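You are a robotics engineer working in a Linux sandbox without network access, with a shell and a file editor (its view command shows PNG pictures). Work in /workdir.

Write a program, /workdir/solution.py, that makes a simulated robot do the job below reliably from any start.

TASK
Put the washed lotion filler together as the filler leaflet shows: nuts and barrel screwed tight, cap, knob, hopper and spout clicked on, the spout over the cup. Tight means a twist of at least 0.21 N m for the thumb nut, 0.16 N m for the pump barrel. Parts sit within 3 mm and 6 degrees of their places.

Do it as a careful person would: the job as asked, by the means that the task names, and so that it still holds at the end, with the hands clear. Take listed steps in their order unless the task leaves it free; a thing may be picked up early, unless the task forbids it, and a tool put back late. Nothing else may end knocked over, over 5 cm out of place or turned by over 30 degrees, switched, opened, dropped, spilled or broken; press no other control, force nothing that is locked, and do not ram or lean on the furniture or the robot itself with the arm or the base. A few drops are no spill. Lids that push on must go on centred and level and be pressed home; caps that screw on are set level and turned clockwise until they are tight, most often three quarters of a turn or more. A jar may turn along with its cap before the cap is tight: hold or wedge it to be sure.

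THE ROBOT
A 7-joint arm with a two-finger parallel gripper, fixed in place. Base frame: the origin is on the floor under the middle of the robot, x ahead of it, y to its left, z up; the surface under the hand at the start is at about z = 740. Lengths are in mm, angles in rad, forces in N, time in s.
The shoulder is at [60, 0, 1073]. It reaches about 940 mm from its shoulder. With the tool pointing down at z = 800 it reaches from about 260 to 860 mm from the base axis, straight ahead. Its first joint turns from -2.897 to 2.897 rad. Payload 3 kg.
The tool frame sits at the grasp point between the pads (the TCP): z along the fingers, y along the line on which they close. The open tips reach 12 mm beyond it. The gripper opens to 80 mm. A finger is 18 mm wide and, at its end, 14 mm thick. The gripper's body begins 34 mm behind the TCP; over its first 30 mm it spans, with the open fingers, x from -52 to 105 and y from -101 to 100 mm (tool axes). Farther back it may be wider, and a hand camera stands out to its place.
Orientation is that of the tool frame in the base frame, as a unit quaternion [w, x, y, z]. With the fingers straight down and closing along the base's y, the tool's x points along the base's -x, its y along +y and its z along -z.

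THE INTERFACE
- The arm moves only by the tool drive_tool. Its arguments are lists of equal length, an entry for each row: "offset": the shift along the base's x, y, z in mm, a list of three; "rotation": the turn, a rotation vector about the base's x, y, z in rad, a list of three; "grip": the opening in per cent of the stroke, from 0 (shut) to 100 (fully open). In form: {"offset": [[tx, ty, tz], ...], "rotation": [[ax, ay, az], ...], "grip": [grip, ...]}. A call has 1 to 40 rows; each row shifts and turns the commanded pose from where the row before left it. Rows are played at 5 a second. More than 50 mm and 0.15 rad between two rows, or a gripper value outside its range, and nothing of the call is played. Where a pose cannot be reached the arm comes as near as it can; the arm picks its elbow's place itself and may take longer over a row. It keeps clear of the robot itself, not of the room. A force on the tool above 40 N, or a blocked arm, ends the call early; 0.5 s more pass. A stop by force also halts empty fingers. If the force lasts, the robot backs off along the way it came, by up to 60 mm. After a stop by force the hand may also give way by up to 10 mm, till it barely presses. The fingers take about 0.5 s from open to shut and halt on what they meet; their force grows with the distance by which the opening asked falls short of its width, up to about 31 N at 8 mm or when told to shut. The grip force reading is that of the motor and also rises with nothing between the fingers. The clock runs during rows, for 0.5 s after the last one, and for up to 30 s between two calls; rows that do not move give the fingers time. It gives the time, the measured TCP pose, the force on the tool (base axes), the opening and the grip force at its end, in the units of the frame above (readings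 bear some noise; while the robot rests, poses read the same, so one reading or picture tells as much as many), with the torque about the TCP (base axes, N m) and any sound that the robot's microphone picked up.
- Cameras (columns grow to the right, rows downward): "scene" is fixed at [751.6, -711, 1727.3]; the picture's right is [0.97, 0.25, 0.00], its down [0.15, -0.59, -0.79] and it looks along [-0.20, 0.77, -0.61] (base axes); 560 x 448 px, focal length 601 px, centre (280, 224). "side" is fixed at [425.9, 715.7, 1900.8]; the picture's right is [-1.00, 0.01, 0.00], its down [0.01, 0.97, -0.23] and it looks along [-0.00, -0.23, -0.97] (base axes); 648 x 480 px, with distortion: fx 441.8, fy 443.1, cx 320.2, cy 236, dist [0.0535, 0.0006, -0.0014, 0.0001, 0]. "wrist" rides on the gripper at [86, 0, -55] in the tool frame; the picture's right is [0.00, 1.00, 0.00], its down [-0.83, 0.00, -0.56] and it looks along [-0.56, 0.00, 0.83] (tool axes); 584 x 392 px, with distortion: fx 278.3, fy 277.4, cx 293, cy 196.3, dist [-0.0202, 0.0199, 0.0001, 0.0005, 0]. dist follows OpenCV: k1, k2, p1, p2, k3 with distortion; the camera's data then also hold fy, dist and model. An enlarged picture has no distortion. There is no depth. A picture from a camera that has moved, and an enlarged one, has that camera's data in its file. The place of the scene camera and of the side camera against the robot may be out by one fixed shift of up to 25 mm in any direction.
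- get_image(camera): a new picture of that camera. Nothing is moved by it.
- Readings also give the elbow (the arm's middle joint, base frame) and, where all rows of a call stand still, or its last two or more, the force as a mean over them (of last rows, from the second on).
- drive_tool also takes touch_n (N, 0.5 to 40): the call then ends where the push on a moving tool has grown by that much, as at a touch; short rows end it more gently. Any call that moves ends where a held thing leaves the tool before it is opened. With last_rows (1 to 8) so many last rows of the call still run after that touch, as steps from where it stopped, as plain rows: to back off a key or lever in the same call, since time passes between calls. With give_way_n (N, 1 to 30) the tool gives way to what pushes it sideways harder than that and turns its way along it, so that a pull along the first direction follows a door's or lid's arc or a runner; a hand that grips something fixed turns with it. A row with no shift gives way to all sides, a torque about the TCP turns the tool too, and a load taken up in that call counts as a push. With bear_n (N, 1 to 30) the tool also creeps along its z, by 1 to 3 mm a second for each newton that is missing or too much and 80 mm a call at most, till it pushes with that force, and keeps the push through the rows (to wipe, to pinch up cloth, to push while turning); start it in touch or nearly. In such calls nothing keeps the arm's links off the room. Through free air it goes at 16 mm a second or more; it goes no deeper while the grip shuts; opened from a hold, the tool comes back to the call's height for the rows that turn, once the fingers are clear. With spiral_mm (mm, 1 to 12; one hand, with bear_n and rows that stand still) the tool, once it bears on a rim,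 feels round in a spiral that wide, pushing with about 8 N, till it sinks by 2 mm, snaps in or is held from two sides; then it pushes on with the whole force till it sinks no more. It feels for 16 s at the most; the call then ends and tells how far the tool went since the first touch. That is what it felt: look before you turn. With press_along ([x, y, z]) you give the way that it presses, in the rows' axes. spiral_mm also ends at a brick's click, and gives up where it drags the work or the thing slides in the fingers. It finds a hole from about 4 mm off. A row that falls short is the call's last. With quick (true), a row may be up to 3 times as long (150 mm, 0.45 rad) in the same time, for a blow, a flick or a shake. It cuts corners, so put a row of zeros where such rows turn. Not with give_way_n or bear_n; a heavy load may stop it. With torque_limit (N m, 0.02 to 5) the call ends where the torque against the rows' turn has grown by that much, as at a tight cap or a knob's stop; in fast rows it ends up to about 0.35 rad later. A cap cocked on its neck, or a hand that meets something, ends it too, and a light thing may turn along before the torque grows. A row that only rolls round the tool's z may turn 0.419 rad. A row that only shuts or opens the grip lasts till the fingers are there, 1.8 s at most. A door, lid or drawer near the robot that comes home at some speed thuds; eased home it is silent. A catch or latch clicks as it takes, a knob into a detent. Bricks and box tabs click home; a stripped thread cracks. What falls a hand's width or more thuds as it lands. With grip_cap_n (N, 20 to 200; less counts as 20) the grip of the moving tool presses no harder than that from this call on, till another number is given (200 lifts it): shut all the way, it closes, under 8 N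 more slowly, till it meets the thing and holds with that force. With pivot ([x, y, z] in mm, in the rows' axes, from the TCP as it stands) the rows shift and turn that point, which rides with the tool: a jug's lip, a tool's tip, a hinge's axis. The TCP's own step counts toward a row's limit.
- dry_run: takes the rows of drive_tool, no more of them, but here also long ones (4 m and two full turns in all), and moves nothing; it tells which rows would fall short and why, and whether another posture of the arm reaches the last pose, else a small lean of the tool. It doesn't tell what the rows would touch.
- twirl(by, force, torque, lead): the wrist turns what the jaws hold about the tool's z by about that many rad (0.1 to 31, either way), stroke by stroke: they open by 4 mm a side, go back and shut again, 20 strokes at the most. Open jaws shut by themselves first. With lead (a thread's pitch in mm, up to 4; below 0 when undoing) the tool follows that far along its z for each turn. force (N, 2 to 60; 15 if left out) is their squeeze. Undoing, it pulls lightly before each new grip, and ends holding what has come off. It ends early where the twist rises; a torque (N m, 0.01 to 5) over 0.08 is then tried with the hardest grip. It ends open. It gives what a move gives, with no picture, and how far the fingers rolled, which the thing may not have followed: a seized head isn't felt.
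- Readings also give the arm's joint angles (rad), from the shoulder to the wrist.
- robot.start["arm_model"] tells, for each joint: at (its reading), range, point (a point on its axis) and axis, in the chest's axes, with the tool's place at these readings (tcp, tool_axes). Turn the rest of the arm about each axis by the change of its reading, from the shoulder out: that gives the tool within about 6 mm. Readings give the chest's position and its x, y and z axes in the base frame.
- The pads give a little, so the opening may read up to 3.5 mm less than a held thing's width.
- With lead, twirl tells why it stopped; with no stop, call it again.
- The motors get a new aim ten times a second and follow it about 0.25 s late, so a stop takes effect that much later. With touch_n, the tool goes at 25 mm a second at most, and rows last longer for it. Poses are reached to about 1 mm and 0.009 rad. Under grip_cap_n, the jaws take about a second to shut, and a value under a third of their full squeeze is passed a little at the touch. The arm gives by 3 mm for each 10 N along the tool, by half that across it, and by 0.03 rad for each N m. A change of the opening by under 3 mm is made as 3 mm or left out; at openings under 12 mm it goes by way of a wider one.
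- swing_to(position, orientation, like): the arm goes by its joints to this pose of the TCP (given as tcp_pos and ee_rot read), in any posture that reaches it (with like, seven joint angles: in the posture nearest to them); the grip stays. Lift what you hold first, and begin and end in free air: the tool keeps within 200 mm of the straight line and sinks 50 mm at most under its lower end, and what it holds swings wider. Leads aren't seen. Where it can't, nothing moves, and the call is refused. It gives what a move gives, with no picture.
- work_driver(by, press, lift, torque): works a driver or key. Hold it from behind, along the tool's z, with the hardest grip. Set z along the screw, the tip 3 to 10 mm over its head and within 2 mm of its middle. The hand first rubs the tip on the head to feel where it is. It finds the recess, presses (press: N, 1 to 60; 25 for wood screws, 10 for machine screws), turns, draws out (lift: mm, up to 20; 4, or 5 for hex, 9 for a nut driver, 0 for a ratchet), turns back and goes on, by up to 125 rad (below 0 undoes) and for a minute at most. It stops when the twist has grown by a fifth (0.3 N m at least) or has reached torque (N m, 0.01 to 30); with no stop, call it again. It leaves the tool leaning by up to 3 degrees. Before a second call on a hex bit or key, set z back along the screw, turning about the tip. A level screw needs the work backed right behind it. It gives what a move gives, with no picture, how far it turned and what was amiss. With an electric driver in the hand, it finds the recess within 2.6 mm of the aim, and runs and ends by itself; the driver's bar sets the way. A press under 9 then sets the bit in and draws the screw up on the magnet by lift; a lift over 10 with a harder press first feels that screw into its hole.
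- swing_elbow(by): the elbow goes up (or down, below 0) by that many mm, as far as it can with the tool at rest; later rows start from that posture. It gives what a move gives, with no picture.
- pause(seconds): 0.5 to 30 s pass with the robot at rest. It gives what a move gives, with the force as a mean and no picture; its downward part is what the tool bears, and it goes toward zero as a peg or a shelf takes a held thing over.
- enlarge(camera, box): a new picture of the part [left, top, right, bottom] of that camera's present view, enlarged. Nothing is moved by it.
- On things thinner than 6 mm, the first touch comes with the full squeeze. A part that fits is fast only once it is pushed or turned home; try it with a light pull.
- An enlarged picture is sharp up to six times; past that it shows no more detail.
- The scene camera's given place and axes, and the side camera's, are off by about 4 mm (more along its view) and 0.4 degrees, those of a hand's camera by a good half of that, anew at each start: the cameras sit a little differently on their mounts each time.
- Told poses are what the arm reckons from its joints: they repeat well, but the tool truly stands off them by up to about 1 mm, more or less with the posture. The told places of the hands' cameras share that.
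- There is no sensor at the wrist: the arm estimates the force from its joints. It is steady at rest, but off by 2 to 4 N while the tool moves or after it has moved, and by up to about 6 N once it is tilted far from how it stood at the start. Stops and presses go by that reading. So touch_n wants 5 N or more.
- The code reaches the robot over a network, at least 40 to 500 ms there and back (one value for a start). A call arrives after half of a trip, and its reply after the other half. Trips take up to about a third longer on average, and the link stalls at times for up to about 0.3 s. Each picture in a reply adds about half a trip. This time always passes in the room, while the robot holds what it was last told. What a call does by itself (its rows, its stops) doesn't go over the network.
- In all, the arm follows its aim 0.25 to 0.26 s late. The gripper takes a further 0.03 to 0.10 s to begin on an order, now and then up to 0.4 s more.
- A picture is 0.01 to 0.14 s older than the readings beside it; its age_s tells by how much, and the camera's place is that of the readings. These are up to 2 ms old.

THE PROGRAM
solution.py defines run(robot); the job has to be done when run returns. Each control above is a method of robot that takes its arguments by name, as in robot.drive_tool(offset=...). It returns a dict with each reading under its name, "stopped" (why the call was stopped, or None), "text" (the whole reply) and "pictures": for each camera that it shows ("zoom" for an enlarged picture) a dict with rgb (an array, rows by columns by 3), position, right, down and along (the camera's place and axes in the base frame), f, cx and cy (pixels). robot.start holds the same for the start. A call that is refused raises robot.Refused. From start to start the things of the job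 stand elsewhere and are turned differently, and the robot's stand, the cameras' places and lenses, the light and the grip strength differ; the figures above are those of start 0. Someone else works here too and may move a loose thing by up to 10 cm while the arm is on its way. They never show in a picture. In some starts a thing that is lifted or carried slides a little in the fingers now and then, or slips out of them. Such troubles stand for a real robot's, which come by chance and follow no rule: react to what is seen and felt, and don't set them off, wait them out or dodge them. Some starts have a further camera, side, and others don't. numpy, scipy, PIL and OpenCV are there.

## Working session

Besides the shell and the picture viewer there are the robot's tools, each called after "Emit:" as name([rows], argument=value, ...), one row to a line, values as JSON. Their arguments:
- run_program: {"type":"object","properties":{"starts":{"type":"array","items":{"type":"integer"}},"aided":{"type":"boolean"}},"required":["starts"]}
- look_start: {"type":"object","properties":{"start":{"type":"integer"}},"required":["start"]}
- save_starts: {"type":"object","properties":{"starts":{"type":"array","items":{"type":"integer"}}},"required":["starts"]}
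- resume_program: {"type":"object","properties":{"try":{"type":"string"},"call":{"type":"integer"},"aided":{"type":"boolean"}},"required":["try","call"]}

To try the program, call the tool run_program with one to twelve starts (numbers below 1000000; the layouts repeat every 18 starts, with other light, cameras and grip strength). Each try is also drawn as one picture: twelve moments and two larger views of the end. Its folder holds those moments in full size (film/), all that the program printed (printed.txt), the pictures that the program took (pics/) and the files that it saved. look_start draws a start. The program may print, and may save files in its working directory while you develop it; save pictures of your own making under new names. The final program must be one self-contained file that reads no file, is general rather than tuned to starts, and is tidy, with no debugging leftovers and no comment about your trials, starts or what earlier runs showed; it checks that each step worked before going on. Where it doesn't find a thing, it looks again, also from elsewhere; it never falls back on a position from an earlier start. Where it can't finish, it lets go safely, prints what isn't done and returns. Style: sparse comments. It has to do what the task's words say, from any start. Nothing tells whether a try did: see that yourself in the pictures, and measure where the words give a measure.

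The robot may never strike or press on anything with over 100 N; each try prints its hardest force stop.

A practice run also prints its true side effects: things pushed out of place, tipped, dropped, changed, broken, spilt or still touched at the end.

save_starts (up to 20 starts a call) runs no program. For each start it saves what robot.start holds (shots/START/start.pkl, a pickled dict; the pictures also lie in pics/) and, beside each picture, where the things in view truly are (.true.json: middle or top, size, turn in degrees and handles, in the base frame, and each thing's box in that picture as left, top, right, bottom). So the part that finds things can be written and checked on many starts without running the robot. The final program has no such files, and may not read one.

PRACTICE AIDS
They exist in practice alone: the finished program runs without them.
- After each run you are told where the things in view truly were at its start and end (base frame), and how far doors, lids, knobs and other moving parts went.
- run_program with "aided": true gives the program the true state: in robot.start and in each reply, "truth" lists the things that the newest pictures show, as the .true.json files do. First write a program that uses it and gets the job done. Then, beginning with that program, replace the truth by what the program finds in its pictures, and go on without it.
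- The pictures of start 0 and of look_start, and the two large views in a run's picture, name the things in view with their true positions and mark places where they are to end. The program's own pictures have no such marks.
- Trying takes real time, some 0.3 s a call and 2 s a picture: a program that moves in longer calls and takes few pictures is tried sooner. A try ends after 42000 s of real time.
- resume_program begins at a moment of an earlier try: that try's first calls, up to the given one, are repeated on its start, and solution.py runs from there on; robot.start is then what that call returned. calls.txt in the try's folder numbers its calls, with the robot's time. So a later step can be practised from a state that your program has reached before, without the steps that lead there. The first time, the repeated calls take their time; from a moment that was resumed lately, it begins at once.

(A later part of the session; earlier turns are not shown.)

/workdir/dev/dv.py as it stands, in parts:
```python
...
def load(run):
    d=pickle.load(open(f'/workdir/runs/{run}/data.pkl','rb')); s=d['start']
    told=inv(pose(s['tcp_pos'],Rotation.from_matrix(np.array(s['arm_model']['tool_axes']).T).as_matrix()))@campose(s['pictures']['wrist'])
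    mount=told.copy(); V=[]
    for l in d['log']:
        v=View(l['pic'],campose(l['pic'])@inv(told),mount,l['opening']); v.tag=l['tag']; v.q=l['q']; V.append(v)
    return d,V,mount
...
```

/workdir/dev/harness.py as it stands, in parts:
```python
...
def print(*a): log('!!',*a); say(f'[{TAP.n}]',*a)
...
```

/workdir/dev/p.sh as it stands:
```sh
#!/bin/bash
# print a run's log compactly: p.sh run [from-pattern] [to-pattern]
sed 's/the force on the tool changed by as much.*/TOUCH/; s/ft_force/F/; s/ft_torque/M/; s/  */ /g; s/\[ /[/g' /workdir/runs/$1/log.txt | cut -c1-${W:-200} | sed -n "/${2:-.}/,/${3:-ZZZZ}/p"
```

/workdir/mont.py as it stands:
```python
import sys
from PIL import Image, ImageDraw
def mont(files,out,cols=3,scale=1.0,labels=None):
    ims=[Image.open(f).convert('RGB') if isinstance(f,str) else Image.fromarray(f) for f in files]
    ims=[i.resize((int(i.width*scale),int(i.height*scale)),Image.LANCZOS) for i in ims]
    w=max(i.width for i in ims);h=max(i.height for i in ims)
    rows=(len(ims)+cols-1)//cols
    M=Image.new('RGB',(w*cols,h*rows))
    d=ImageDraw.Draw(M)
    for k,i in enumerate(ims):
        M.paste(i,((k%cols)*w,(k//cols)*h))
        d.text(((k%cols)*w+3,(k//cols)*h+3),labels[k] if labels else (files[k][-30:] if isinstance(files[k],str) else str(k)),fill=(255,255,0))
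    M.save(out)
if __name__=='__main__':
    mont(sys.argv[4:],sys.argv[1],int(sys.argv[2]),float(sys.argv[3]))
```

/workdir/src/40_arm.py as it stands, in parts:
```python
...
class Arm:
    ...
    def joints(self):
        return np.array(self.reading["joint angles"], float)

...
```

```bash
cd /workdir && W=330 dev/p.sh 031_start37 'mark gasket' '^\[225' | grep -v "travel \[.* 1100"; echo; grep -n "limit" runs/031_start44/log.txt runs/031_start50/log.txt | cut -c1-600
```

```text
[118 202s] == mark gasket cpu 27
[119 205s] travel [295.69 475.57 1080. ] tops [974. 1080.] miss [0.27 0.71] astray 3
[120 206s] plan gasket merit 0.25 seat (array([45., 0., 9.]), 0.0, [7.0, 12.0], [0.25])
[122 213s] travel [43.69 752.52 836.77] tops [1074. 905.] miss [0.63 0.55] astray 50
[123 213s] sight gasket [70.47 717.44 752.63] z[0. 0. 100.] yaw-53.8 moved [0.21 1.24 -0.14] score 1.00 seen 0.61
[125 216s] sight gasket [70.51 717.45 752.61] z[0. 0. 100.] yaw-53.8 moved [0.04 0. -0.02] score 1.00 seen 0.60
[126 218s] trim [1.04 0.72 0. ] [2.12 -2.9 -1.5 ]
[127 220s] trim [0.34 -0.08 0. ] [-2.09 2.86 0.28]
[129 223s] gripped gasket 49.6 29.6 off [0.06 -0.14 -1.18] [-1.3 -0.84 2.6 ]
[131 225s] in hand gasket [0.16 -0.04 0.18] [-0.18 0.34 0.03] score 0.97 seen 0.57
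[133 230s] travel [402.7 587.32 844.17] tops [817. 844.] miss [1.61 0.57] astray 1
[137 235s] travel [444.84 453.82 874.17] tops [883. 883.] miss [0.99 0.7 ] astray 1
[138 235s] target base [8. 76. 20.] [50. -58. 50.] moved [0.24 0.17 -0.22] yaw -162.55 score 0.92 seen 0.30
[141 241s] travel [395.38 511.66 843.95] tops [884. 884.] miss [0.82 0.64] astray 3
[142 241s] in hand gasket [-0.02 -0.01 0.01] [-0.11 -0.05 -0. ] score 0.97 seen 0.57
[143 242s] trim [0.76 -0.17 0. ] [1.66 0.52 3.79]
[144 244s] trim [-0.44 0.03 0. ] [1.68 0.53 -6.4 ]
[145 245s] trim [0.26 0.03 0. ] [0.07 0.02 3.78]
[146 247s] sink gap -0.19 off [-0.39 0.14] [-1.6 -1. 3.4]
[150 252s] confirm gasket [-0.01 -0.17 -0.28] [-0.02 -0. -0.12] score 0.98 seen 0.51
[150 252s] truth gasket [352.0, 498.0, 781.0] [779.0, 783.0] yaw -163.0 tilt 0 
[150 252s] == mark cover cpu 29
[150 252s] plan cover merit 0.75 seat (array([0. , 0. , 14.55]), 0.2, [12.0, 12.0], [0.75])
[153 261s] travel [115.76 772.02 840.87] tops [905. 905.] miss [0.36 0.27] astray 50
[154 261s] sight cover [108.98 786.59 752.45] z[0. 0. 100.] yaw117.1 moved [0.04 1.32 -0.36] score 0.94 seen 0.82
[156 264s] sight cover [108.99 786.49 752.45] z[0. 0. 100.] yaw117.1 moved [0.01 -0.1 -0. ] score 0.92 seen 0.82
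[157 266s] trim [0.6 -0.78 -0.2 ] [0.3 -0.58 6.1 ]
[158 268s] trim [-0.21 0.13 0.04] [-0.88 1.72 -2.6 ]
[160 271s] gripped cover 49.8 29.1 off [-0.22 0.39 -0.17] [-0.07 0.32 1.23]
[162 273s] in hand cover [0.11 -0.02 0.12] [-0.11 -0.02 0.11] score 0.90 seen 0.78
[163 277s] travel [359.93 573.86 850.53] tops [804. 851.] miss [1.09 0.41] astray 93
[165 279s] travel [344.81 422.29 880.53] tops [853. 881.] miss [0.74 0.18] astray 79
[166 279s] target base [8. 76. 20.] [-8. -76. 50.] moved [-1.22 -2.5 -0.18] yaw -162.38 score 0.84 seen 0.18
[167 281s] travel [351.26 495.61 850.36] tops [875. 850.] miss [0.61 0.39] astray 95
[168 281s] in hand cover [-0. -0.02 0. ] [-0. -0. -0.01] score 0.92 seen 0.78
[169 282s] trim [-0.19 0.29 0. ] [0.91 0.29 1.54]
[171 286s] > drive_tool {'touch_n': 7} | F: [-3.4, -0.2, -1.6] opening: 49.8 stopped in row 5: TOUCH
[171 286s] sink gap -0.67 off [0.37 0.13] [-3.4 -0.2 -1.6]
[172 287s] > drive_tool {} | F: [-3.3, 7.3, -0.6] opening: 49.8 stopped in row 2: the force on the tool passed its limit at 524 N (the readings are from after the stop); the commanded pose is now the measured one
[175 292s] confirm cover [-0.34 -3.66 -0.54] [0.22 -0.05 0.15] score 0.87 seen 0.80
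[175 292s] truth cover [352.0, 501.0, 796.0] [783.0, 809.0] yaw -162.0 tilt 0 
[175 292s] !! cover: the cover does not sit in its place
[177 298s] travel [330.79 451.86 1080. ] tops [880. 1080.] miss [2.19 0.41] astray 16
[202 329s] survey: stray [] missing []
[203 338s] travel [396.37 -395.59 1080. ] tops [1099. 1080.] miss [1.22 0.43] astray 22
[204 340s] plan cover merit 0.68 seat (array([0., 0., 13.]), 0.0, [12.0, 12.0], [0.68])
[206 350s] travel [350.01 500.57 870.27] tops [1077. 905.] miss [0.86 0.46] astray 89
[207 350s] sight cover [351.56 501.55 782.53] z[0.09 0.02 100. ] yaw-162.3 moved [1.96 1.04 0.26] score 0.89 seen 0.81
[209 353s] sight cover [351.74 501.57 782.29] z[-0.08 -0.14 100. ] yaw-162.2 moved [0.19 0.02 -0.24] score 0.89 seen 0.81
[210 355s] trim [0.28 0.56 0. ] [3.18 1.02 0.73]
[211 356s] trim [0.68 0.46 0. ] [3.47 1.11 -1.25]
[212 357s] trim [-0.12 -0.14 -0. ] [-4.35 -1.39 0.72]
[214 361s] gripped cover 49.8 29.2 off [-0.13 0.07 -1.3 ] [-2.47 0.4 1.54]
[216 363s] in hand cover [0.19 -0.01 -0.01] [0.15 0.23 -0.1 ] score 0.92 seen 0.57
[219 367s] travel [343.73 419.84 847.56] tops [849. 849.] miss [1.14 0.5 ] astray 80
[221 369s] travel [301.48 553.31 847.56] tops [847. 848.] miss [1.45 0.25] astray 93
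[222 369s] target base [-7. -76. 20.] [-50. 58. 20.] moved [1.17 -0.19 -0.15] yaw -162.95 score 0.41 seen 0.34
[222 369s] !! cover: the base is not where it was
[226 375s] travel [351.79 501.58 828.98] tops [849. 849.] miss [1.43 0.22] astray 95
[227 377s] trim [0.72 0.24 0. ] [2.56 3.43 0. ]
[228 378s] trim [0.02 0.04 0. ] [0.89 1.15 0. ]
[229 380s] > drive_tool {'touch_n': 7} | F: [-2.4, -1.3, -0.1] opening: 49.8 stopped in row 6: TOUCH
[233 388s] travel [321.46 458.55 1080. ] tops [908. 1080.] miss [0.5 0.61] astray 36
[258 419s] survey: stray [] missing []
[259 426s] travel [395.37 -396.59 1080. ] tops [1099. 1080.] miss [1.89 0.41] astray 20
[260 428s] plan cover merit 0.88 seat (array([0., 0., 13.]), 0.0, [12.0, 12.0], [0.88])
[262 438s] travel [343.63 499.25 878.63] tops [1079. 905.] miss [0.63 0.55] astray 88
[263 438s] sight cover [351.32 502.23 790.19] z[-6.09 -2.03 99.79] yaw-162.6 moved [1.74 0.84 -0.67] score 0.92 seen 0.82
[265 441s] sight cover [351.65 502.35 789.73] z[-6.33 -2.2 99.78] yaw-162.6 moved [0.34 0.11 -0.46] score 0.91 seen 0.81
[266 442s] trim [0.32 0.1 0.02] [1.11 0.34 2.44]
[268 447s] gripped cover 49.8 29.0 off [-0.24 0.37 -1.03] [-1.88 0.87 1.26]
[270 449s] in hand cover [0.34 -0.06 0.47] [-0.29 0.4 -0.1 ] score 0.92 seen 0.57
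[273 454s] travel [343.74 419.9 848.32] tops [857. 857.] miss [1.23 0.38] astray 89
[275 456s] travel [301.5 553.37 848.32] tops [847. 848.] miss [1.28 0.33] astray 102
[276 456s] target base [-7. -76. 20.] [-50. 58. 20.] moved [1.2 -0.34 0.14] yaw -162.86 score 0.37 seen 0.34
[276 456s] !! cover: the base is not where it was
[280 462s] travel [350.94 502.16 837.16] tops [857. 857.] miss [0.9 0.56] astray 95
[281 464s] trim [0.31 -0.64 0. ] [6.24 -1.34 0. ]
[282 465s] trim [0.21 -0.34 0. ] [-0.43 1.69 0. ]
[283 468s] > drive_tool {'touch_n': 7} | F: [-1.5, -0.8, 0.0] opening: 49.8 stopped in row 10: TOUCH
[287 475s] travel [318.29 460.75 1080. ] tops [906. 1080.] miss [1.13 0.62] astray 44
[312 507s] survey: stray [] missing []
[313 516s] travel [396.17 -395.79 1080. ] tops [1099. 1080.] miss [0.86 0.83] astray 21
[314 518s] plan cover merit 0.89 seat (array([0., 0., 13.]), 0.0, [12.0, 12.0], [0.89])
[316 527s] travel [351.64 502. 882.52] tops [1078. 905.] miss [1.23 0.45] astray 85
[317 527s] sight cover [351.72 502.47 794.69] z[2.18 0.49 99.98] yaw-162.8 moved [2.08 0.99 0.14] score 0.86 seen 0.81
[319 530s] sight cover [351.8 502.46 794.45] z[1.95 0.58 99.98] yaw-162.8 moved [0.08 -0.01 -0.24] score 0.87 seen 0.80
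[320 532s] trim [0.09 0.25 -0. ] [0.57 0.18 1.76]
[322 535s] gripped cover 49.8 29.2 off [-0.18 0.45 -0.84] [-2.41 0.58 2.31]
[324 537s] in hand cover [0.23 -0.03 -0.16] [-0.03 -0.14 -0.28] score 0.90 seen 0.57
[327 542s] travel [343.57 419.87 847.88] tops [861. 861.] miss [0.83 0.49] astray 77
[329 544s] travel [301.56 553.42 847.88] tops [848. 848.] miss [0.88 0.38] astray 92
[330 544s] target base [-8. -76. 20.] [-50. 58. 20.] moved [1.61 -0.7 -0.1 ] yaw -162.73 score 0.45 seen 0.34
[330 544s] !! cover: the base is not where it was
[334 550s] travel [352.07 502.58 841.45] tops [861. 861.] miss [1.2 0.57] astray 92
[335 552s] trim [-0.4 0.43 0. ] [4.57 0.11 0. ]
[336 553s] trim [-0.1 0.33 0. ] [-3.91 2.88 0. ]
[337 556s] > drive_tool {'touch_n': 7} | F: [-0.5, 0.3, -0.1] opening: 49.8 stopped in row 13: TOUCH
[341 564s] travel [321.67 458.39 1080. ] tops [903. 1080.] miss [0.68 0.2 ] astray 33
[366 595s] survey: stray [] missing []
[367 604s] travel [396.16 -395.8 1080. ] tops [1099. 1080.] miss [0.86 0.22] astray 20
[368 606s] plan cover merit 0.88 seat (array([0., 0., 13.]), 0.0, [12.0, 12.0], [0.88])
[370 616s] travel [354.34 502.86 878.07] tops [1077. 905.] miss [0.42 0.52] astray 84
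[371 616s] sight cover [350.96 502.26 789.85] z[6.31 2.04 99.78] yaw-162.6 moved [2.04 0.98 -0.4 ] score 0.88 seen 0.81
[373 619s] sight cover [351.09 502.32 789.69] z[6.09 1.86 99.8 ] yaw-162.6 moved [0.12 0.06 -0.16] score 0.88 seen 0.81
[374 620s] trim [-0.49 0.42 0.02] [4.78 1.5 2.24]
[375 622s] trim [-0.27 0.03 0.02] [-1.51 -0.47 0.47]
[377 625s] gripped cover 49.8 28.5 off [0.78 -0.17 0.02] [-1.91 -0.21 0.96]
[379 627s] in hand cover [-0.01 -0.03 -0.02] [-0.14 -0.08 -0.04] score 0.89 seen 0.58
[382 632s] travel [344.45 420.07 848.88] tops [858. 858.] miss [0.77 0.56] astray 73
[384 634s] travel [302.12 553.52 848.88] tops [849. 849.] miss [0.66 0.7 ] astray 88
[385 634s] target base [-7. -76. 20.] [-50. 58. 20.] moved [1.74 -1.14 -0.17] yaw -162.82 score 0.44 seen 0.33
[385 634s] !! cover: the base is not where it was
[389 640s] travel [352.6 502.82 837.61] tops [858. 858.] miss [0.68 0.26] astray 92
[390 641s] trim [-0.77 0.3 0. ] [1.01 1.79 0. ]
[391 643s] trim [-0.77 0.3 0. ] [1.07 1.8 0. ]
[392 644s] trim [0.13 -0.3 0. ] [-7.26 2.55 0. ]
[393 647s] > drive_tool {'touch_n': 7} | F: [-1.4, 0.2, -0.1] opening: 49.8 stopped in row 13: TOUCH
[397 655s] travel [322.67 457.7 1080. ] tops [902. 1080.] miss [0.8 0.22] astray 29
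[422 686s] survey: stray [] missing []
[423 695s] travel [395.45 -396.51 1080. ] tops [1099. 1080.] miss [1.32 0.57] astray 20
[424 698s] plan cover merit 0.88 seat (array([0., 0., 13.]), 0.0, [12.0, 12.0], [0.88])
[426 707s] travel [354.29 503.38 877.69] tops [1078. 905.] miss [1.33 0.67] astray 83
[427 707s] sight cover [350.92 502.78 789.94] z[6.16 2.01 99.79] yaw-162.4 moved [2.12 1.06 0.06] score 0.88 seen 0.81
[429 710s] sight cover [351.07 502.75 789.57] z[5.91 1.94 99.81] yaw-162.4 moved [0.15 -0.03 -0.37] score 0.89 seen 0.81
[430 712s] trim [-0.48 -0.12 0.03] [-2.02 -0.64 1.78]
[432 715s] gripped cover 49.8 29.4 off [0.58 0.42 -1.86] [-1.3 0.73 2.48]
[434 717s] in hand cover [0.22 -0.03 0.6 ] [0. 0.25 -0.15] score 0.89 seen 0.58
[437 722s] travel [344.39 420.08 847.62] tops [856. 856.] miss [0.87 0.24] astray 73
[439 724s] travel [302.2 553.57 847.62] tops [847. 848.] miss [1.27 0.58] astray 88
[440 724s] target base [-8. -76. 20.] [-50. 58. 20.] moved [1.23 -0.15 -0.19] yaw -162.90 score 0.40 seen 0.34
[440 724s] !! cover: the base is not where it was
[444 730s] travel [352.51 503.24 836.24] tops [856. 856.] miss [1.39 0.9 ] astray 90
[445 732s] trim [-0.29 0.07 0. ] [2.09 1.32 0. ]
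[446 735s] > drive_tool {'touch_n': 7} | F: [-1.0, -0.5, -1.0] opening: 49.8 stopped in row 12: TOUCH
[450 743s] travel [323.47 457.13 1080. ] tops [901. 1080.] miss [0.13 0.22] astray 29
[475 774s] survey: stray [] missing []
[476 783s] travel [395.83 -396.13 1080. ] tops [1099. 1080.] miss [0.6 0.45] astray 19
[477 785s] plan cover merit 0.75 seat (array([0., 0., 13.]), 0.0, [12.0, 12.0], [0.75])
[479 794s] travel [347.57 502.12 872.3 ] tops [1078. 905.] miss [1.34 0.6 ] astray 89
[480 794s] sight cover [350.11 502.5 783.37] z[0.36 1.01 99.99] yaw-162.2 moved [1.27 0.99 -0.95] score 0.87 seen 0.82
[482 798s] sight cover [350.62 502.71 782.33] z[-0.18 0.11 100. ] yaw-162.3 moved [0.51 0.21 -1.04] score 0.88 seen 0.81
[483 799s] trim [-0.97 -0.38 -0. ] [0.34 0.11 -1.71]
[484 800s] trim [0.23 -0.58 0. ] [0.05 0.01 -1.71]
[485 802s] trim [0.13 -0.18 0. ] [0.93 0.29 -1.71]
[487 805s] gripped cover 50.0 28.9 off [0.28 0.18 -1.01] [-1.58 0.09 2.1 ]
[489 807s] in hand cover [0.06 -0.03 0.22] [-0.13 0.21 0.1 ] score 0.91 seen 0.58
[492 811s] travel [344.13 419.93 848.09] tops [849. 849.] miss [1.04 0.21] astray 82
[494 814s] travel [301.62 553.32 848.09] tops [847. 848.] miss [1.34 0.21] astray 96
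[495 814s] target base [-7. -76. 20.] [-50. 58. 20.] moved [1. -0.62 0.1 ] yaw -162.96 score 0.37 seen 0.33
[495 814s] !! cover: the base is not where it was
[495 814s] !! Stopped: gave up on the cover. Not done: cover, nut 1, nut 2, barrel, piston, cap, collar, knob, cup, spout, hopper, lid.
[499 820s] travel [350.91 502.85 829.54] tops [850. 850.] miss [0.63 0.08] astray 97
[500 821s] trim [-0.08 -0.53 0. ] [-2.36 -0.27 0. ]
[501 823s] > drive_tool {'touch_n': 7} | F: [-3.1, 0.9, -0.9] opening: 49.8 stopped in row 7: TOUCH
[505 831s] travel [319.7 459.77 1080. ] tops [908. 1080.] miss [0.75 0.2 ] astray 38

runs/031_start44/log.txt:114:[167 335s]    > drive_tool {'touch_n': 7} | ft_force: [0.5, 0.3, -4.3] opening: 49.8 stopped in row 5: the force on the tool passed its limit at 392 N (the readings are from after the stop); the commanded pose is now the measured one
runs/031_start44/log.txt:116:[168 337s]    > drive_tool {'touch_n': 12} | ft_force: [0.8, 0.7, -1.3] opening: 50.1 stopped in row 5: the force on the tool passed its limit at 45 N (the readings are from after the stop); the commanded pose is now the measured one
runs/031_start50/log.txt:121:[174 300s]    > drive_tool {'bear_n': 9, 'spiral_mm': 3} | ft_force: [-0.4, 1.4, -1.3] mean force: [-1.28, -1.26, 3.48] opening: 49.8 the tool went since the first touch: [0.7, 1.0, -5.5] stopped in row 3: the force on the tool passed its limit at 40 N (the readings are from after the stop); the commanded pose is now the measured one
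```

```bash
cd /workdir && W=150 python3 dev/brief.py 031_start40 031_start44 031_start46 031_start47 031_start48 031_start49
```

```text
##### 031_start40 layout 4
 31 block: plan block merit 0.14 seat [0., 0., 28.], 0.0, [12.0, 12.0], [0.14]
 357 barrel: plan barrel merit 0.10 via None [58.15 611.8 763.85]  yaw-90.0 [0., 0., 28.], 1.57, [12.0, 12.0], [0.36, 0.32]
 385 barrel: sight barrel [58.68 616.01 763.07] z[100. 0.48 0. ] yaw90.3 moved [0.83 4.67 -1.3 ] score 0.94 seen 1.00
 560 knob: confirm knob [-0.58 0.07 -2.03] [-0.55 -0.1 0. ] score 0.89 seen 1.00
 574 cup: target base [0. 0. 50.] [-55. 43. 20.] moved [-0.63 0.08 0.34] yaw -52.99 score 0.63 seen 0.10
 585 spout: plan spout merit 0.04 via None [546.43 74.03 757.03]  yaw-150.0 [-5.97, 0.6 , 19. ], 1.57, [12.0, 12.0], [0.87, 0.21, 0.21, 0.2]
 588 spout: sight spout [733.8 155.52 751.44] z[-73.77 -66.96 8.64] yaw-98.2 moved [1.53 -0.09 -5.5 ] score 0.84 seen 1.00
 595 spout: gripped spout 22.8 34.9 off [0.13 -0.51 4.24] [-1.66 1.45 5.44]
 609 spout: plan spout merit 0.04 via cover [445.43 446.96 796.87]  yaw97.0 [-4.86, 0.49, 22.49], 0.95, [12.0, 12.0], [0.1, 0.12]
 636 spout: plan spout merit 0.12 seat [0. , -30.31, 59.62], 0.6, [12.0, 12.0], [0.12]
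 698 spout: confirm spout [-0.6 0.73 -1.53] [-0.43 0.24 -4.37] score 0.93 seen 0.85
 698 spout: !! spout: the spout is not home
 725 spout: survey: stray [] missing []
 727 spout: plan spout merit 0.11 seat [4.36, 0.44, 23.09], 0.82, [12.0, 12.0], [0.11]
 737 spout: HEARD  pop
    nut 1:38rad nut 2:38rad barrel:12rad cap:17 knob:16 spout:28(no) spout:14 spout:8 hopper:14 lid:13(no) | end 847 calls 2166 s, cpu 75
##### 031_start44 layout 8
 167 cover: FORCE limit at 392 N drive_tool {'touch_n': 7} | ft_force: 
 167 cover: sink gap 3.41 off [1.98 0.75] [0.5 0.3 -4.3]
 168 cover: FORCE limit at 45 N drive_tool {'touch_n': 12} | ft_force:
 172 cover: confirm cover [1.25 -2.14 -0.85] [0.1 0.13 -0.38] score 0.87 seen 0.80
 529 spout: plan spout merit 0.04 via None [504.35 300.52 757.22]  yaw30.0 [-6.86, -18.61, 62.1 ], 1.57, [12.0, 12.0], [0.27, 0.17, 0.15]
 541 spout: in hand spout [-1.09 -0.78 -2.1 ] [-0.95 10.16 -1.2 ] score 0.89 seen 0.62
 555 spout: plan spout merit 0.05 via cover [314.39 537.61 796.17]  yaw-145.1 [-5.82, 0.58, 24.46], 0.82, [12.0, 12.0], [0.1, 0.15]
 584 spout: plan spout merit 0.15 seat [0. , -30.31, 59.62], 0.6, [12.0, 12.0], [0.15]
    nut 1:38rad nut 2:43rad barrel:12rad cap:12 knob:14 spout:10 hopper:14 lid:13(no) | end 701 calls 1858 s, cpu 67
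##### 031_start46 layout 10
 575 cup: target base [32. -24. 50.] [-56. 42. 50.] moved [0.53 -0.62 0.2 ] yaw -51.38 score 0.62 seen 0.09
 586 spout: plan spout merit 0.04 via None [480.66 177.62 757.35]  yaw90.0 [-5.97, 0.6 , 19. ], 1.57, [12.0, 12.0], [0.87, 0.17, 0.11]
 608 spout: plan spout merit 0.05 via cover [400.83 473.13 796.21]  yaw98.6 [-4.36, 0.44, 23.09], 0.82, [12.0, 12.0], [0.16, 0.11]
 639 spout: plan spout merit 0.11 seat [0. , -30.31, 59.62], 0.6, [12.0, 12.0], [0.11]
    nut 1:38rad nut 2:39rad barrel:12rad cap:11 knob:13 spout:17 hopper:15 lid:13(no) | end 760 calls 1740 s, cpu 67
##### 031_start47 layout 11
 31 : doubtful barrel 0.69 0.71 [664.08 -196.8 744.99] z[0. 0. 100.] yaw129.8
 187 nut 1: sight nut 1 [425.41 306.61 745.41] z[0. 0. 100.] yaw-158.1 moved [-0.02 -0.01 0.05] score 0.50 seen 1.00
 187 nut 1: !! nut 1: the nut 1 is not where it was
 214 nut 1: survey: stray ['nut 1'] missing [] nut 1 [448.63 327.22 744.97] z[0. 0. 100.] yaw-63.2
 318 nut 2: sink gap 13.46 off [0.45 -0.39] [0. -0.9 -0.2]
 622 spout: plan spout merit 0.05 via cover [635.1 55.64 796.53]  yaw-62.2 [4.36, 0.44, 23.09], 0.82, [12.0, 12.0], [0.12, 0.15]
 657 spout: plan spout merit 0.14 seat [4.36, -0.44, 23.09], 0.82, [12.0, 12.0], [0.14]
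 772 lid: HEARD  pop
    nut 1:39rad nut 2:40rad barrel:12rad cap:10 knob:17 spout:18 hopper:15 lid:12(no) | end 777 calls 1848 s, cpu 77
##### 031_start48 layout 12
 145 gasket: sink gap 2.36 off [0.48 0.45] [-0.9 1.5 5.4]
 171 cover: sink gap 4.67 off [-0.46 0.18] [0.3 -0.2 -1.3]
 327 barrel: plan barrel merit 0.11 via None [8.17 639.1 763.99]  yaw-90.0 [0., 0., 62.], 1.85, [12.0, 12.0], [0.52, 0.32]
 553 cup: target base [-61. 34. 50.] [35. -20. 50.] moved [-0.03 -0.55 0.05] yaw -44.44 score 0.62 seen 0.10
 604 hopper: plan hopper merit 0.17 seat [-5.35, 0. , 90.72], 1.1, [12.0, 12.0], [0.17]
    nut 1:38rad nut 2:38rad barrel:12rad cap:14 knob:15 spout:10 hopper:16 lid:14(no) | end 684 calls 1555 s, cpu 57
##### 031_start49 layout 13
 337 barrel: plan barrel merit 0.00 seat None
 337 barrel: plan hopper merit 1.00 via None [38.63 626.14 745.13]  yaw0.0 [0., 0., 102.], 0.0, [12.0, 12.0], [1.0]
 359 barrel: plan barrel merit 0.18 seat [-5.35, 0. , 47.72], 1.1, [12.0, 12.0], [0.18]
 362 barrel: sight barrel [544.75 332.39 764.37] z[98.01 19.84 0. ] yaw-78.6 moved [1.28 -4.22 0.67] score 0.86 seen 0.98
 567 spout: plan spout merit 0.01 via cover [334.34 562.02 796.17]  yaw-16.5 [-7.09, 0.71, 22.63], 1.1, [12.0, 12.0], [0.03, 0.17, 0.22, 0.17]
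 597 spout: plan spout merit 0.04 via cover [334.25 562.66 795.18]  yaw-46.5 [-4.36, 0.44, 23.09], 0.82, [12.0, 12.0], [0.17, 0.23, 0.17]
 629 spout: plan spout merit 0.07 via cover [334.28 563. 795.45]  yaw133.5 [0. , -49.03, 59.26], 0.33, [12.0, 12.0], [0.25, 0.18]
 659 spout: plan spout merit 0.18 seat [3.56, 2.56, 23.09], 0.82, [12.0, 12.0], [0.18]
    nut 1:38rad nut 2:38rad barrel:12rad cap:12 knob:15 spout:15 hopper:15 lid:13(no) | end 776 calls 1786 s, cpu 75
```

```bash
cd /workdir && export OMP_NUM_THREADS=1; python3 - <<'EOF'
exec(open('/workdir/dev/dv.py').read())
for run,a,b in (('031_start37',148,178),('031_start44',156,172),('031_start50',165,180)):
    J=pickle.load(open(f'runs/{run}/joints.pkl','rb')); print(run)
    for n,name,q in J:
        if a<=n<=b: print('  ',n,name,np.array(q))
EOF
W=260 dev/p.sh 031_start44 'mark cover' 'mark nut 1'
```

```text
031_start37
   148 drive_tool [ 0.97  0.62  0.02  1.97 -0.03  0.56  0.71]
   149 drive_tool [ 0.96  0.46  0.03  1.99 -0.03  0.69  0.71]
   151 drive_tool [ 0.96  0.4   0.04  1.98 -0.03  0.76  0.71]
   152 drive_tool [ 1.18  0.85  0.42  1.34 -0.27  0.84 -0.45]
   153 drive_tool [ 1.19  0.95  0.4   1.33 -0.3   0.75 -0.44]
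   155 drive_tool [ 1.23  1.06  0.38  1.23 -0.31  0.74 -0.44]
   157 drive_tool [ 1.23  1.08  0.37  1.22 -0.31  0.74 -0.43]
   158 drive_tool [ 1.23  1.08  0.38  1.22 -0.31  0.73 -0.44]
   159 drive_tool [ 1.25  1.16  0.36  1.15 -0.32  0.73 -0.45]
   160 drive_tool [ 1.25  1.16  0.36  1.15 -0.32  0.73 -0.45]
   161 drive_tool [ 1.24  1.08  0.38  1.19 -0.31  0.76 -0.44]
   163 drive_tool [ 0.44  0.82  0.74  1.67 -0.45  1.02 -2.13]
   165 drive_tool [ 0.02  0.43  0.93  2.23 -0.31  0.83 -2.29]
   167 drive_tool [ 0.26  0.65  0.8   1.99 -0.43  0.88 -2.16]
   169 drive_tool [ 0.27  0.68  0.77  1.98 -0.45  0.86 -2.15]
   170 drive_tool [ 0.31  0.74  0.72  1.97 -0.5   0.81 -2.14]
   171 drive_tool [ 0.31  0.76  0.72  1.96 -0.5   0.81 -2.14]
   172 drive_tool [ 0.32  0.76  0.72  1.96 -0.49  0.81 -2.14]
   173 drive_tool [ 0.32  0.76  0.72  1.96 -0.49  0.81 -2.14]
   174 drive_tool [ 0.24  0.64  0.82  1.94 -0.4   0.94 -2.2 ]
   176 drive_tool [ 0.23  0.64  0.82  1.94 -0.4   0.94 -2.2 ]
   177 drive_tool [ 0.24 -0.1   0.78  2.13  0.07  1.08  0.04]
   178 swing_to [ 0.93 -0.07  0.1   2.13  0.01  1.08  0.09]
031_start44
   156 drive_tool [ 1.3   1.03  0.17  1.18 -0.18  0.95 -0.8 ]
   158 drive_tool [ 1.29  0.96  0.18  1.2  -0.17  0.99 -0.8 ]
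   159 drive_tool [ 0.45  0.49  0.55  2.13 -0.44  0.63 -2.96]
   161 drive_tool [ 0.67  0.5   0.58  2.13 -0.46  0.64 -2.71]
   163 drive_tool [ 0.52  0.41  0.59  2.25 -0.43  0.58 -2.84]
   165 drive_tool [ 0.53  0.46  0.56  2.24 -0.47  0.55 -2.82]
   166 drive_tool [ 0.6   0.53  0.48  2.23 -0.51  0.49 -2.79]
   167 drive_tool [ 0.6   0.53  0.48  2.23 -0.52  0.49 -2.78]
   168 drive_tool [ 0.61  0.54  0.48  2.22 -0.52  0.48 -2.78]
   169 drive_tool [ 0.61  0.54  0.47  2.22 -0.52  0.48 -2.77]
   170 drive_tool [ 0.61  0.54  0.47  2.22 -0.53  0.48 -2.77]
   171 drive_tool [ 0.49  0.36  0.62  2.26 -0.37  0.61 -2.88]
031_start50
   165 drive_tool [ 0.92  0.46  0.11  2.06 -0.07  0.62 -1.27]
   167 drive_tool [ 0.93  0.49  0.1   2.06 -0.08  0.59 -1.26]
   168 drive_tool [ 0.95  0.49  0.08  2.06 -0.06  0.59 -1.28]
   169 drive_tool [ 0.95  0.49  0.08  2.06 -0.06  0.59 -1.28]
   170 drive_tool [ 0.94  0.56  0.08  2.05 -0.07  0.53 -1.28]
   171 drive_tool [ 0.94  0.56  0.08  2.05 -0.07  0.53 -1.28]
   172 drive_tool [ 0.95  0.56  0.08  2.05 -0.07  0.53 -1.27]
   173 drive_tool [ 0.94  0.56  0.08  2.05 -0.07  0.53 -1.27]
   174 drive_tool [ 0.98  0.58  0.06  2.02 -0.11  0.55 -1.23]
   175 drive_tool [ 0.98  0.58  0.06  2.02 -0.11  0.55 -1.23]
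   176 drive_tool [ 0.98  0.58  0.06  2.02 -0.11  0.56 -1.23]
   177 drive_tool [ 0.98  0.58  0.06  2.02 -0.11  0.56 -1.23]
   178 drive_tool [ 0.95  0.43  0.09  2.04 -0.1   0.7  -1.23]
   180 drive_tool [ 0.95  0.37  0.1   2.03 -0.09  0.77 -1.24]
[146 294s] == mark cover cpu 30
[146 294s] plan cover merit 0.90 seat (array([0., 0., 13.]), 0.0, [12.0, 12.0], [0.9])
[149 303s] travel [178.52 749.64 840.92] tops [905. 905.] miss [0.74 0.96] astray 22
[150 303s] sight cover [179.09 749.58 752.97] z[0. 0. 100.] yaw-48.9 moved [0.57 -0.06 0.05] score 0.92 seen 0.84
[152 307s] sight cover [179.15 749.7 752.75] z[0. 0. 100.] yaw-48.9 moved [0.06 0.12 -0.22] score 0.88 seen 0.84
[153 310s] trim [-0.16 0.12 0. ] [-1.09 1.25 -1.91]
[155 314s] gripped cover 49.8 31.2 off [-0.07 -0.26 -1.15] [-0.13 -1.03 0.29]
[157 316s] in hand cover [-0.07 -0.06 0.14] [-0.19 -0.2 0.15] score 0.89 seen 0.56
[159 323s] travel [365.43 484.64 848.02] tops [840. 848.] miss [1.01 0.88] astray 63
[161 326s] travel [238.59 543.9 848.02] tops [847. 848.] miss [1.54 0.57] astray 66
[162 326s] target base [76. -2. 20.] [-51. 57. 20.] moved [0.11 0.19 0.05] yaw 64.87 score 0.82 seen 0.34
[163 329s] travel [289.42 487.28 848.07] tops [847. 848.] miss [1.57 0.61] astray 61
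[164 329s] in hand cover [-0. 0.01 -0.03] [-0.01 -0.03 0. ] score 0.90 seen 0.56
[165 331s] trim [0.05 -0.32 0. ] [-0.58 -1.24 0.4 ]
[167 335s] > drive_tool {'touch_n': 7} | F: [0.5, 0.3, -4.3] opening: 49.8 stopped in row 5: the force on the tool passed its limit at 392 N (the readings are from after the stop); the commanded pose is now the measured one
[167 335s] sink gap 3.41 off [1.98 0.75] [0.5 0.3 -4.3]
[168 337s] > drive_tool {'touch_n': 12} | F: [0.8, 0.7, -1.3] opening: 50.1 stopped in row 5: the force on the tool passed its limit at 45 N (the readings are from after the stop); the commanded pose is now the measured one
[168 337s] sink gap 0.81 off [2.48 0.85] [0.8 0.7 -1.3]
[172 344s] confirm cover [1.25 -2.14 -0.85] [0.1 0.13 -0.38] score 0.87 seen 0.80
[172 344s] truth cover [291.0, 488.0, 796.0] [783.0, 809.0] yaw 64.0 tilt 0 
[172 344s] == mark nut 1 cpu 31
```

```bash
cd /workdir && ls && wc -l src/*
```

```text
dev
mont.py
old
pics
runs
shots
solution.py
src
start0
tab.py
   98 src/00_head.py
  148 src/10_shape.py
  128 src/20_parts.py
  200 src/30_fit.py
  111 src/35_find.py
  227 src/40_arm.py
  145 src/50_scene.py
  342 src/60_plan.py
  362 src/70_work.py
  161 src/80_job.py
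 1922 total
```

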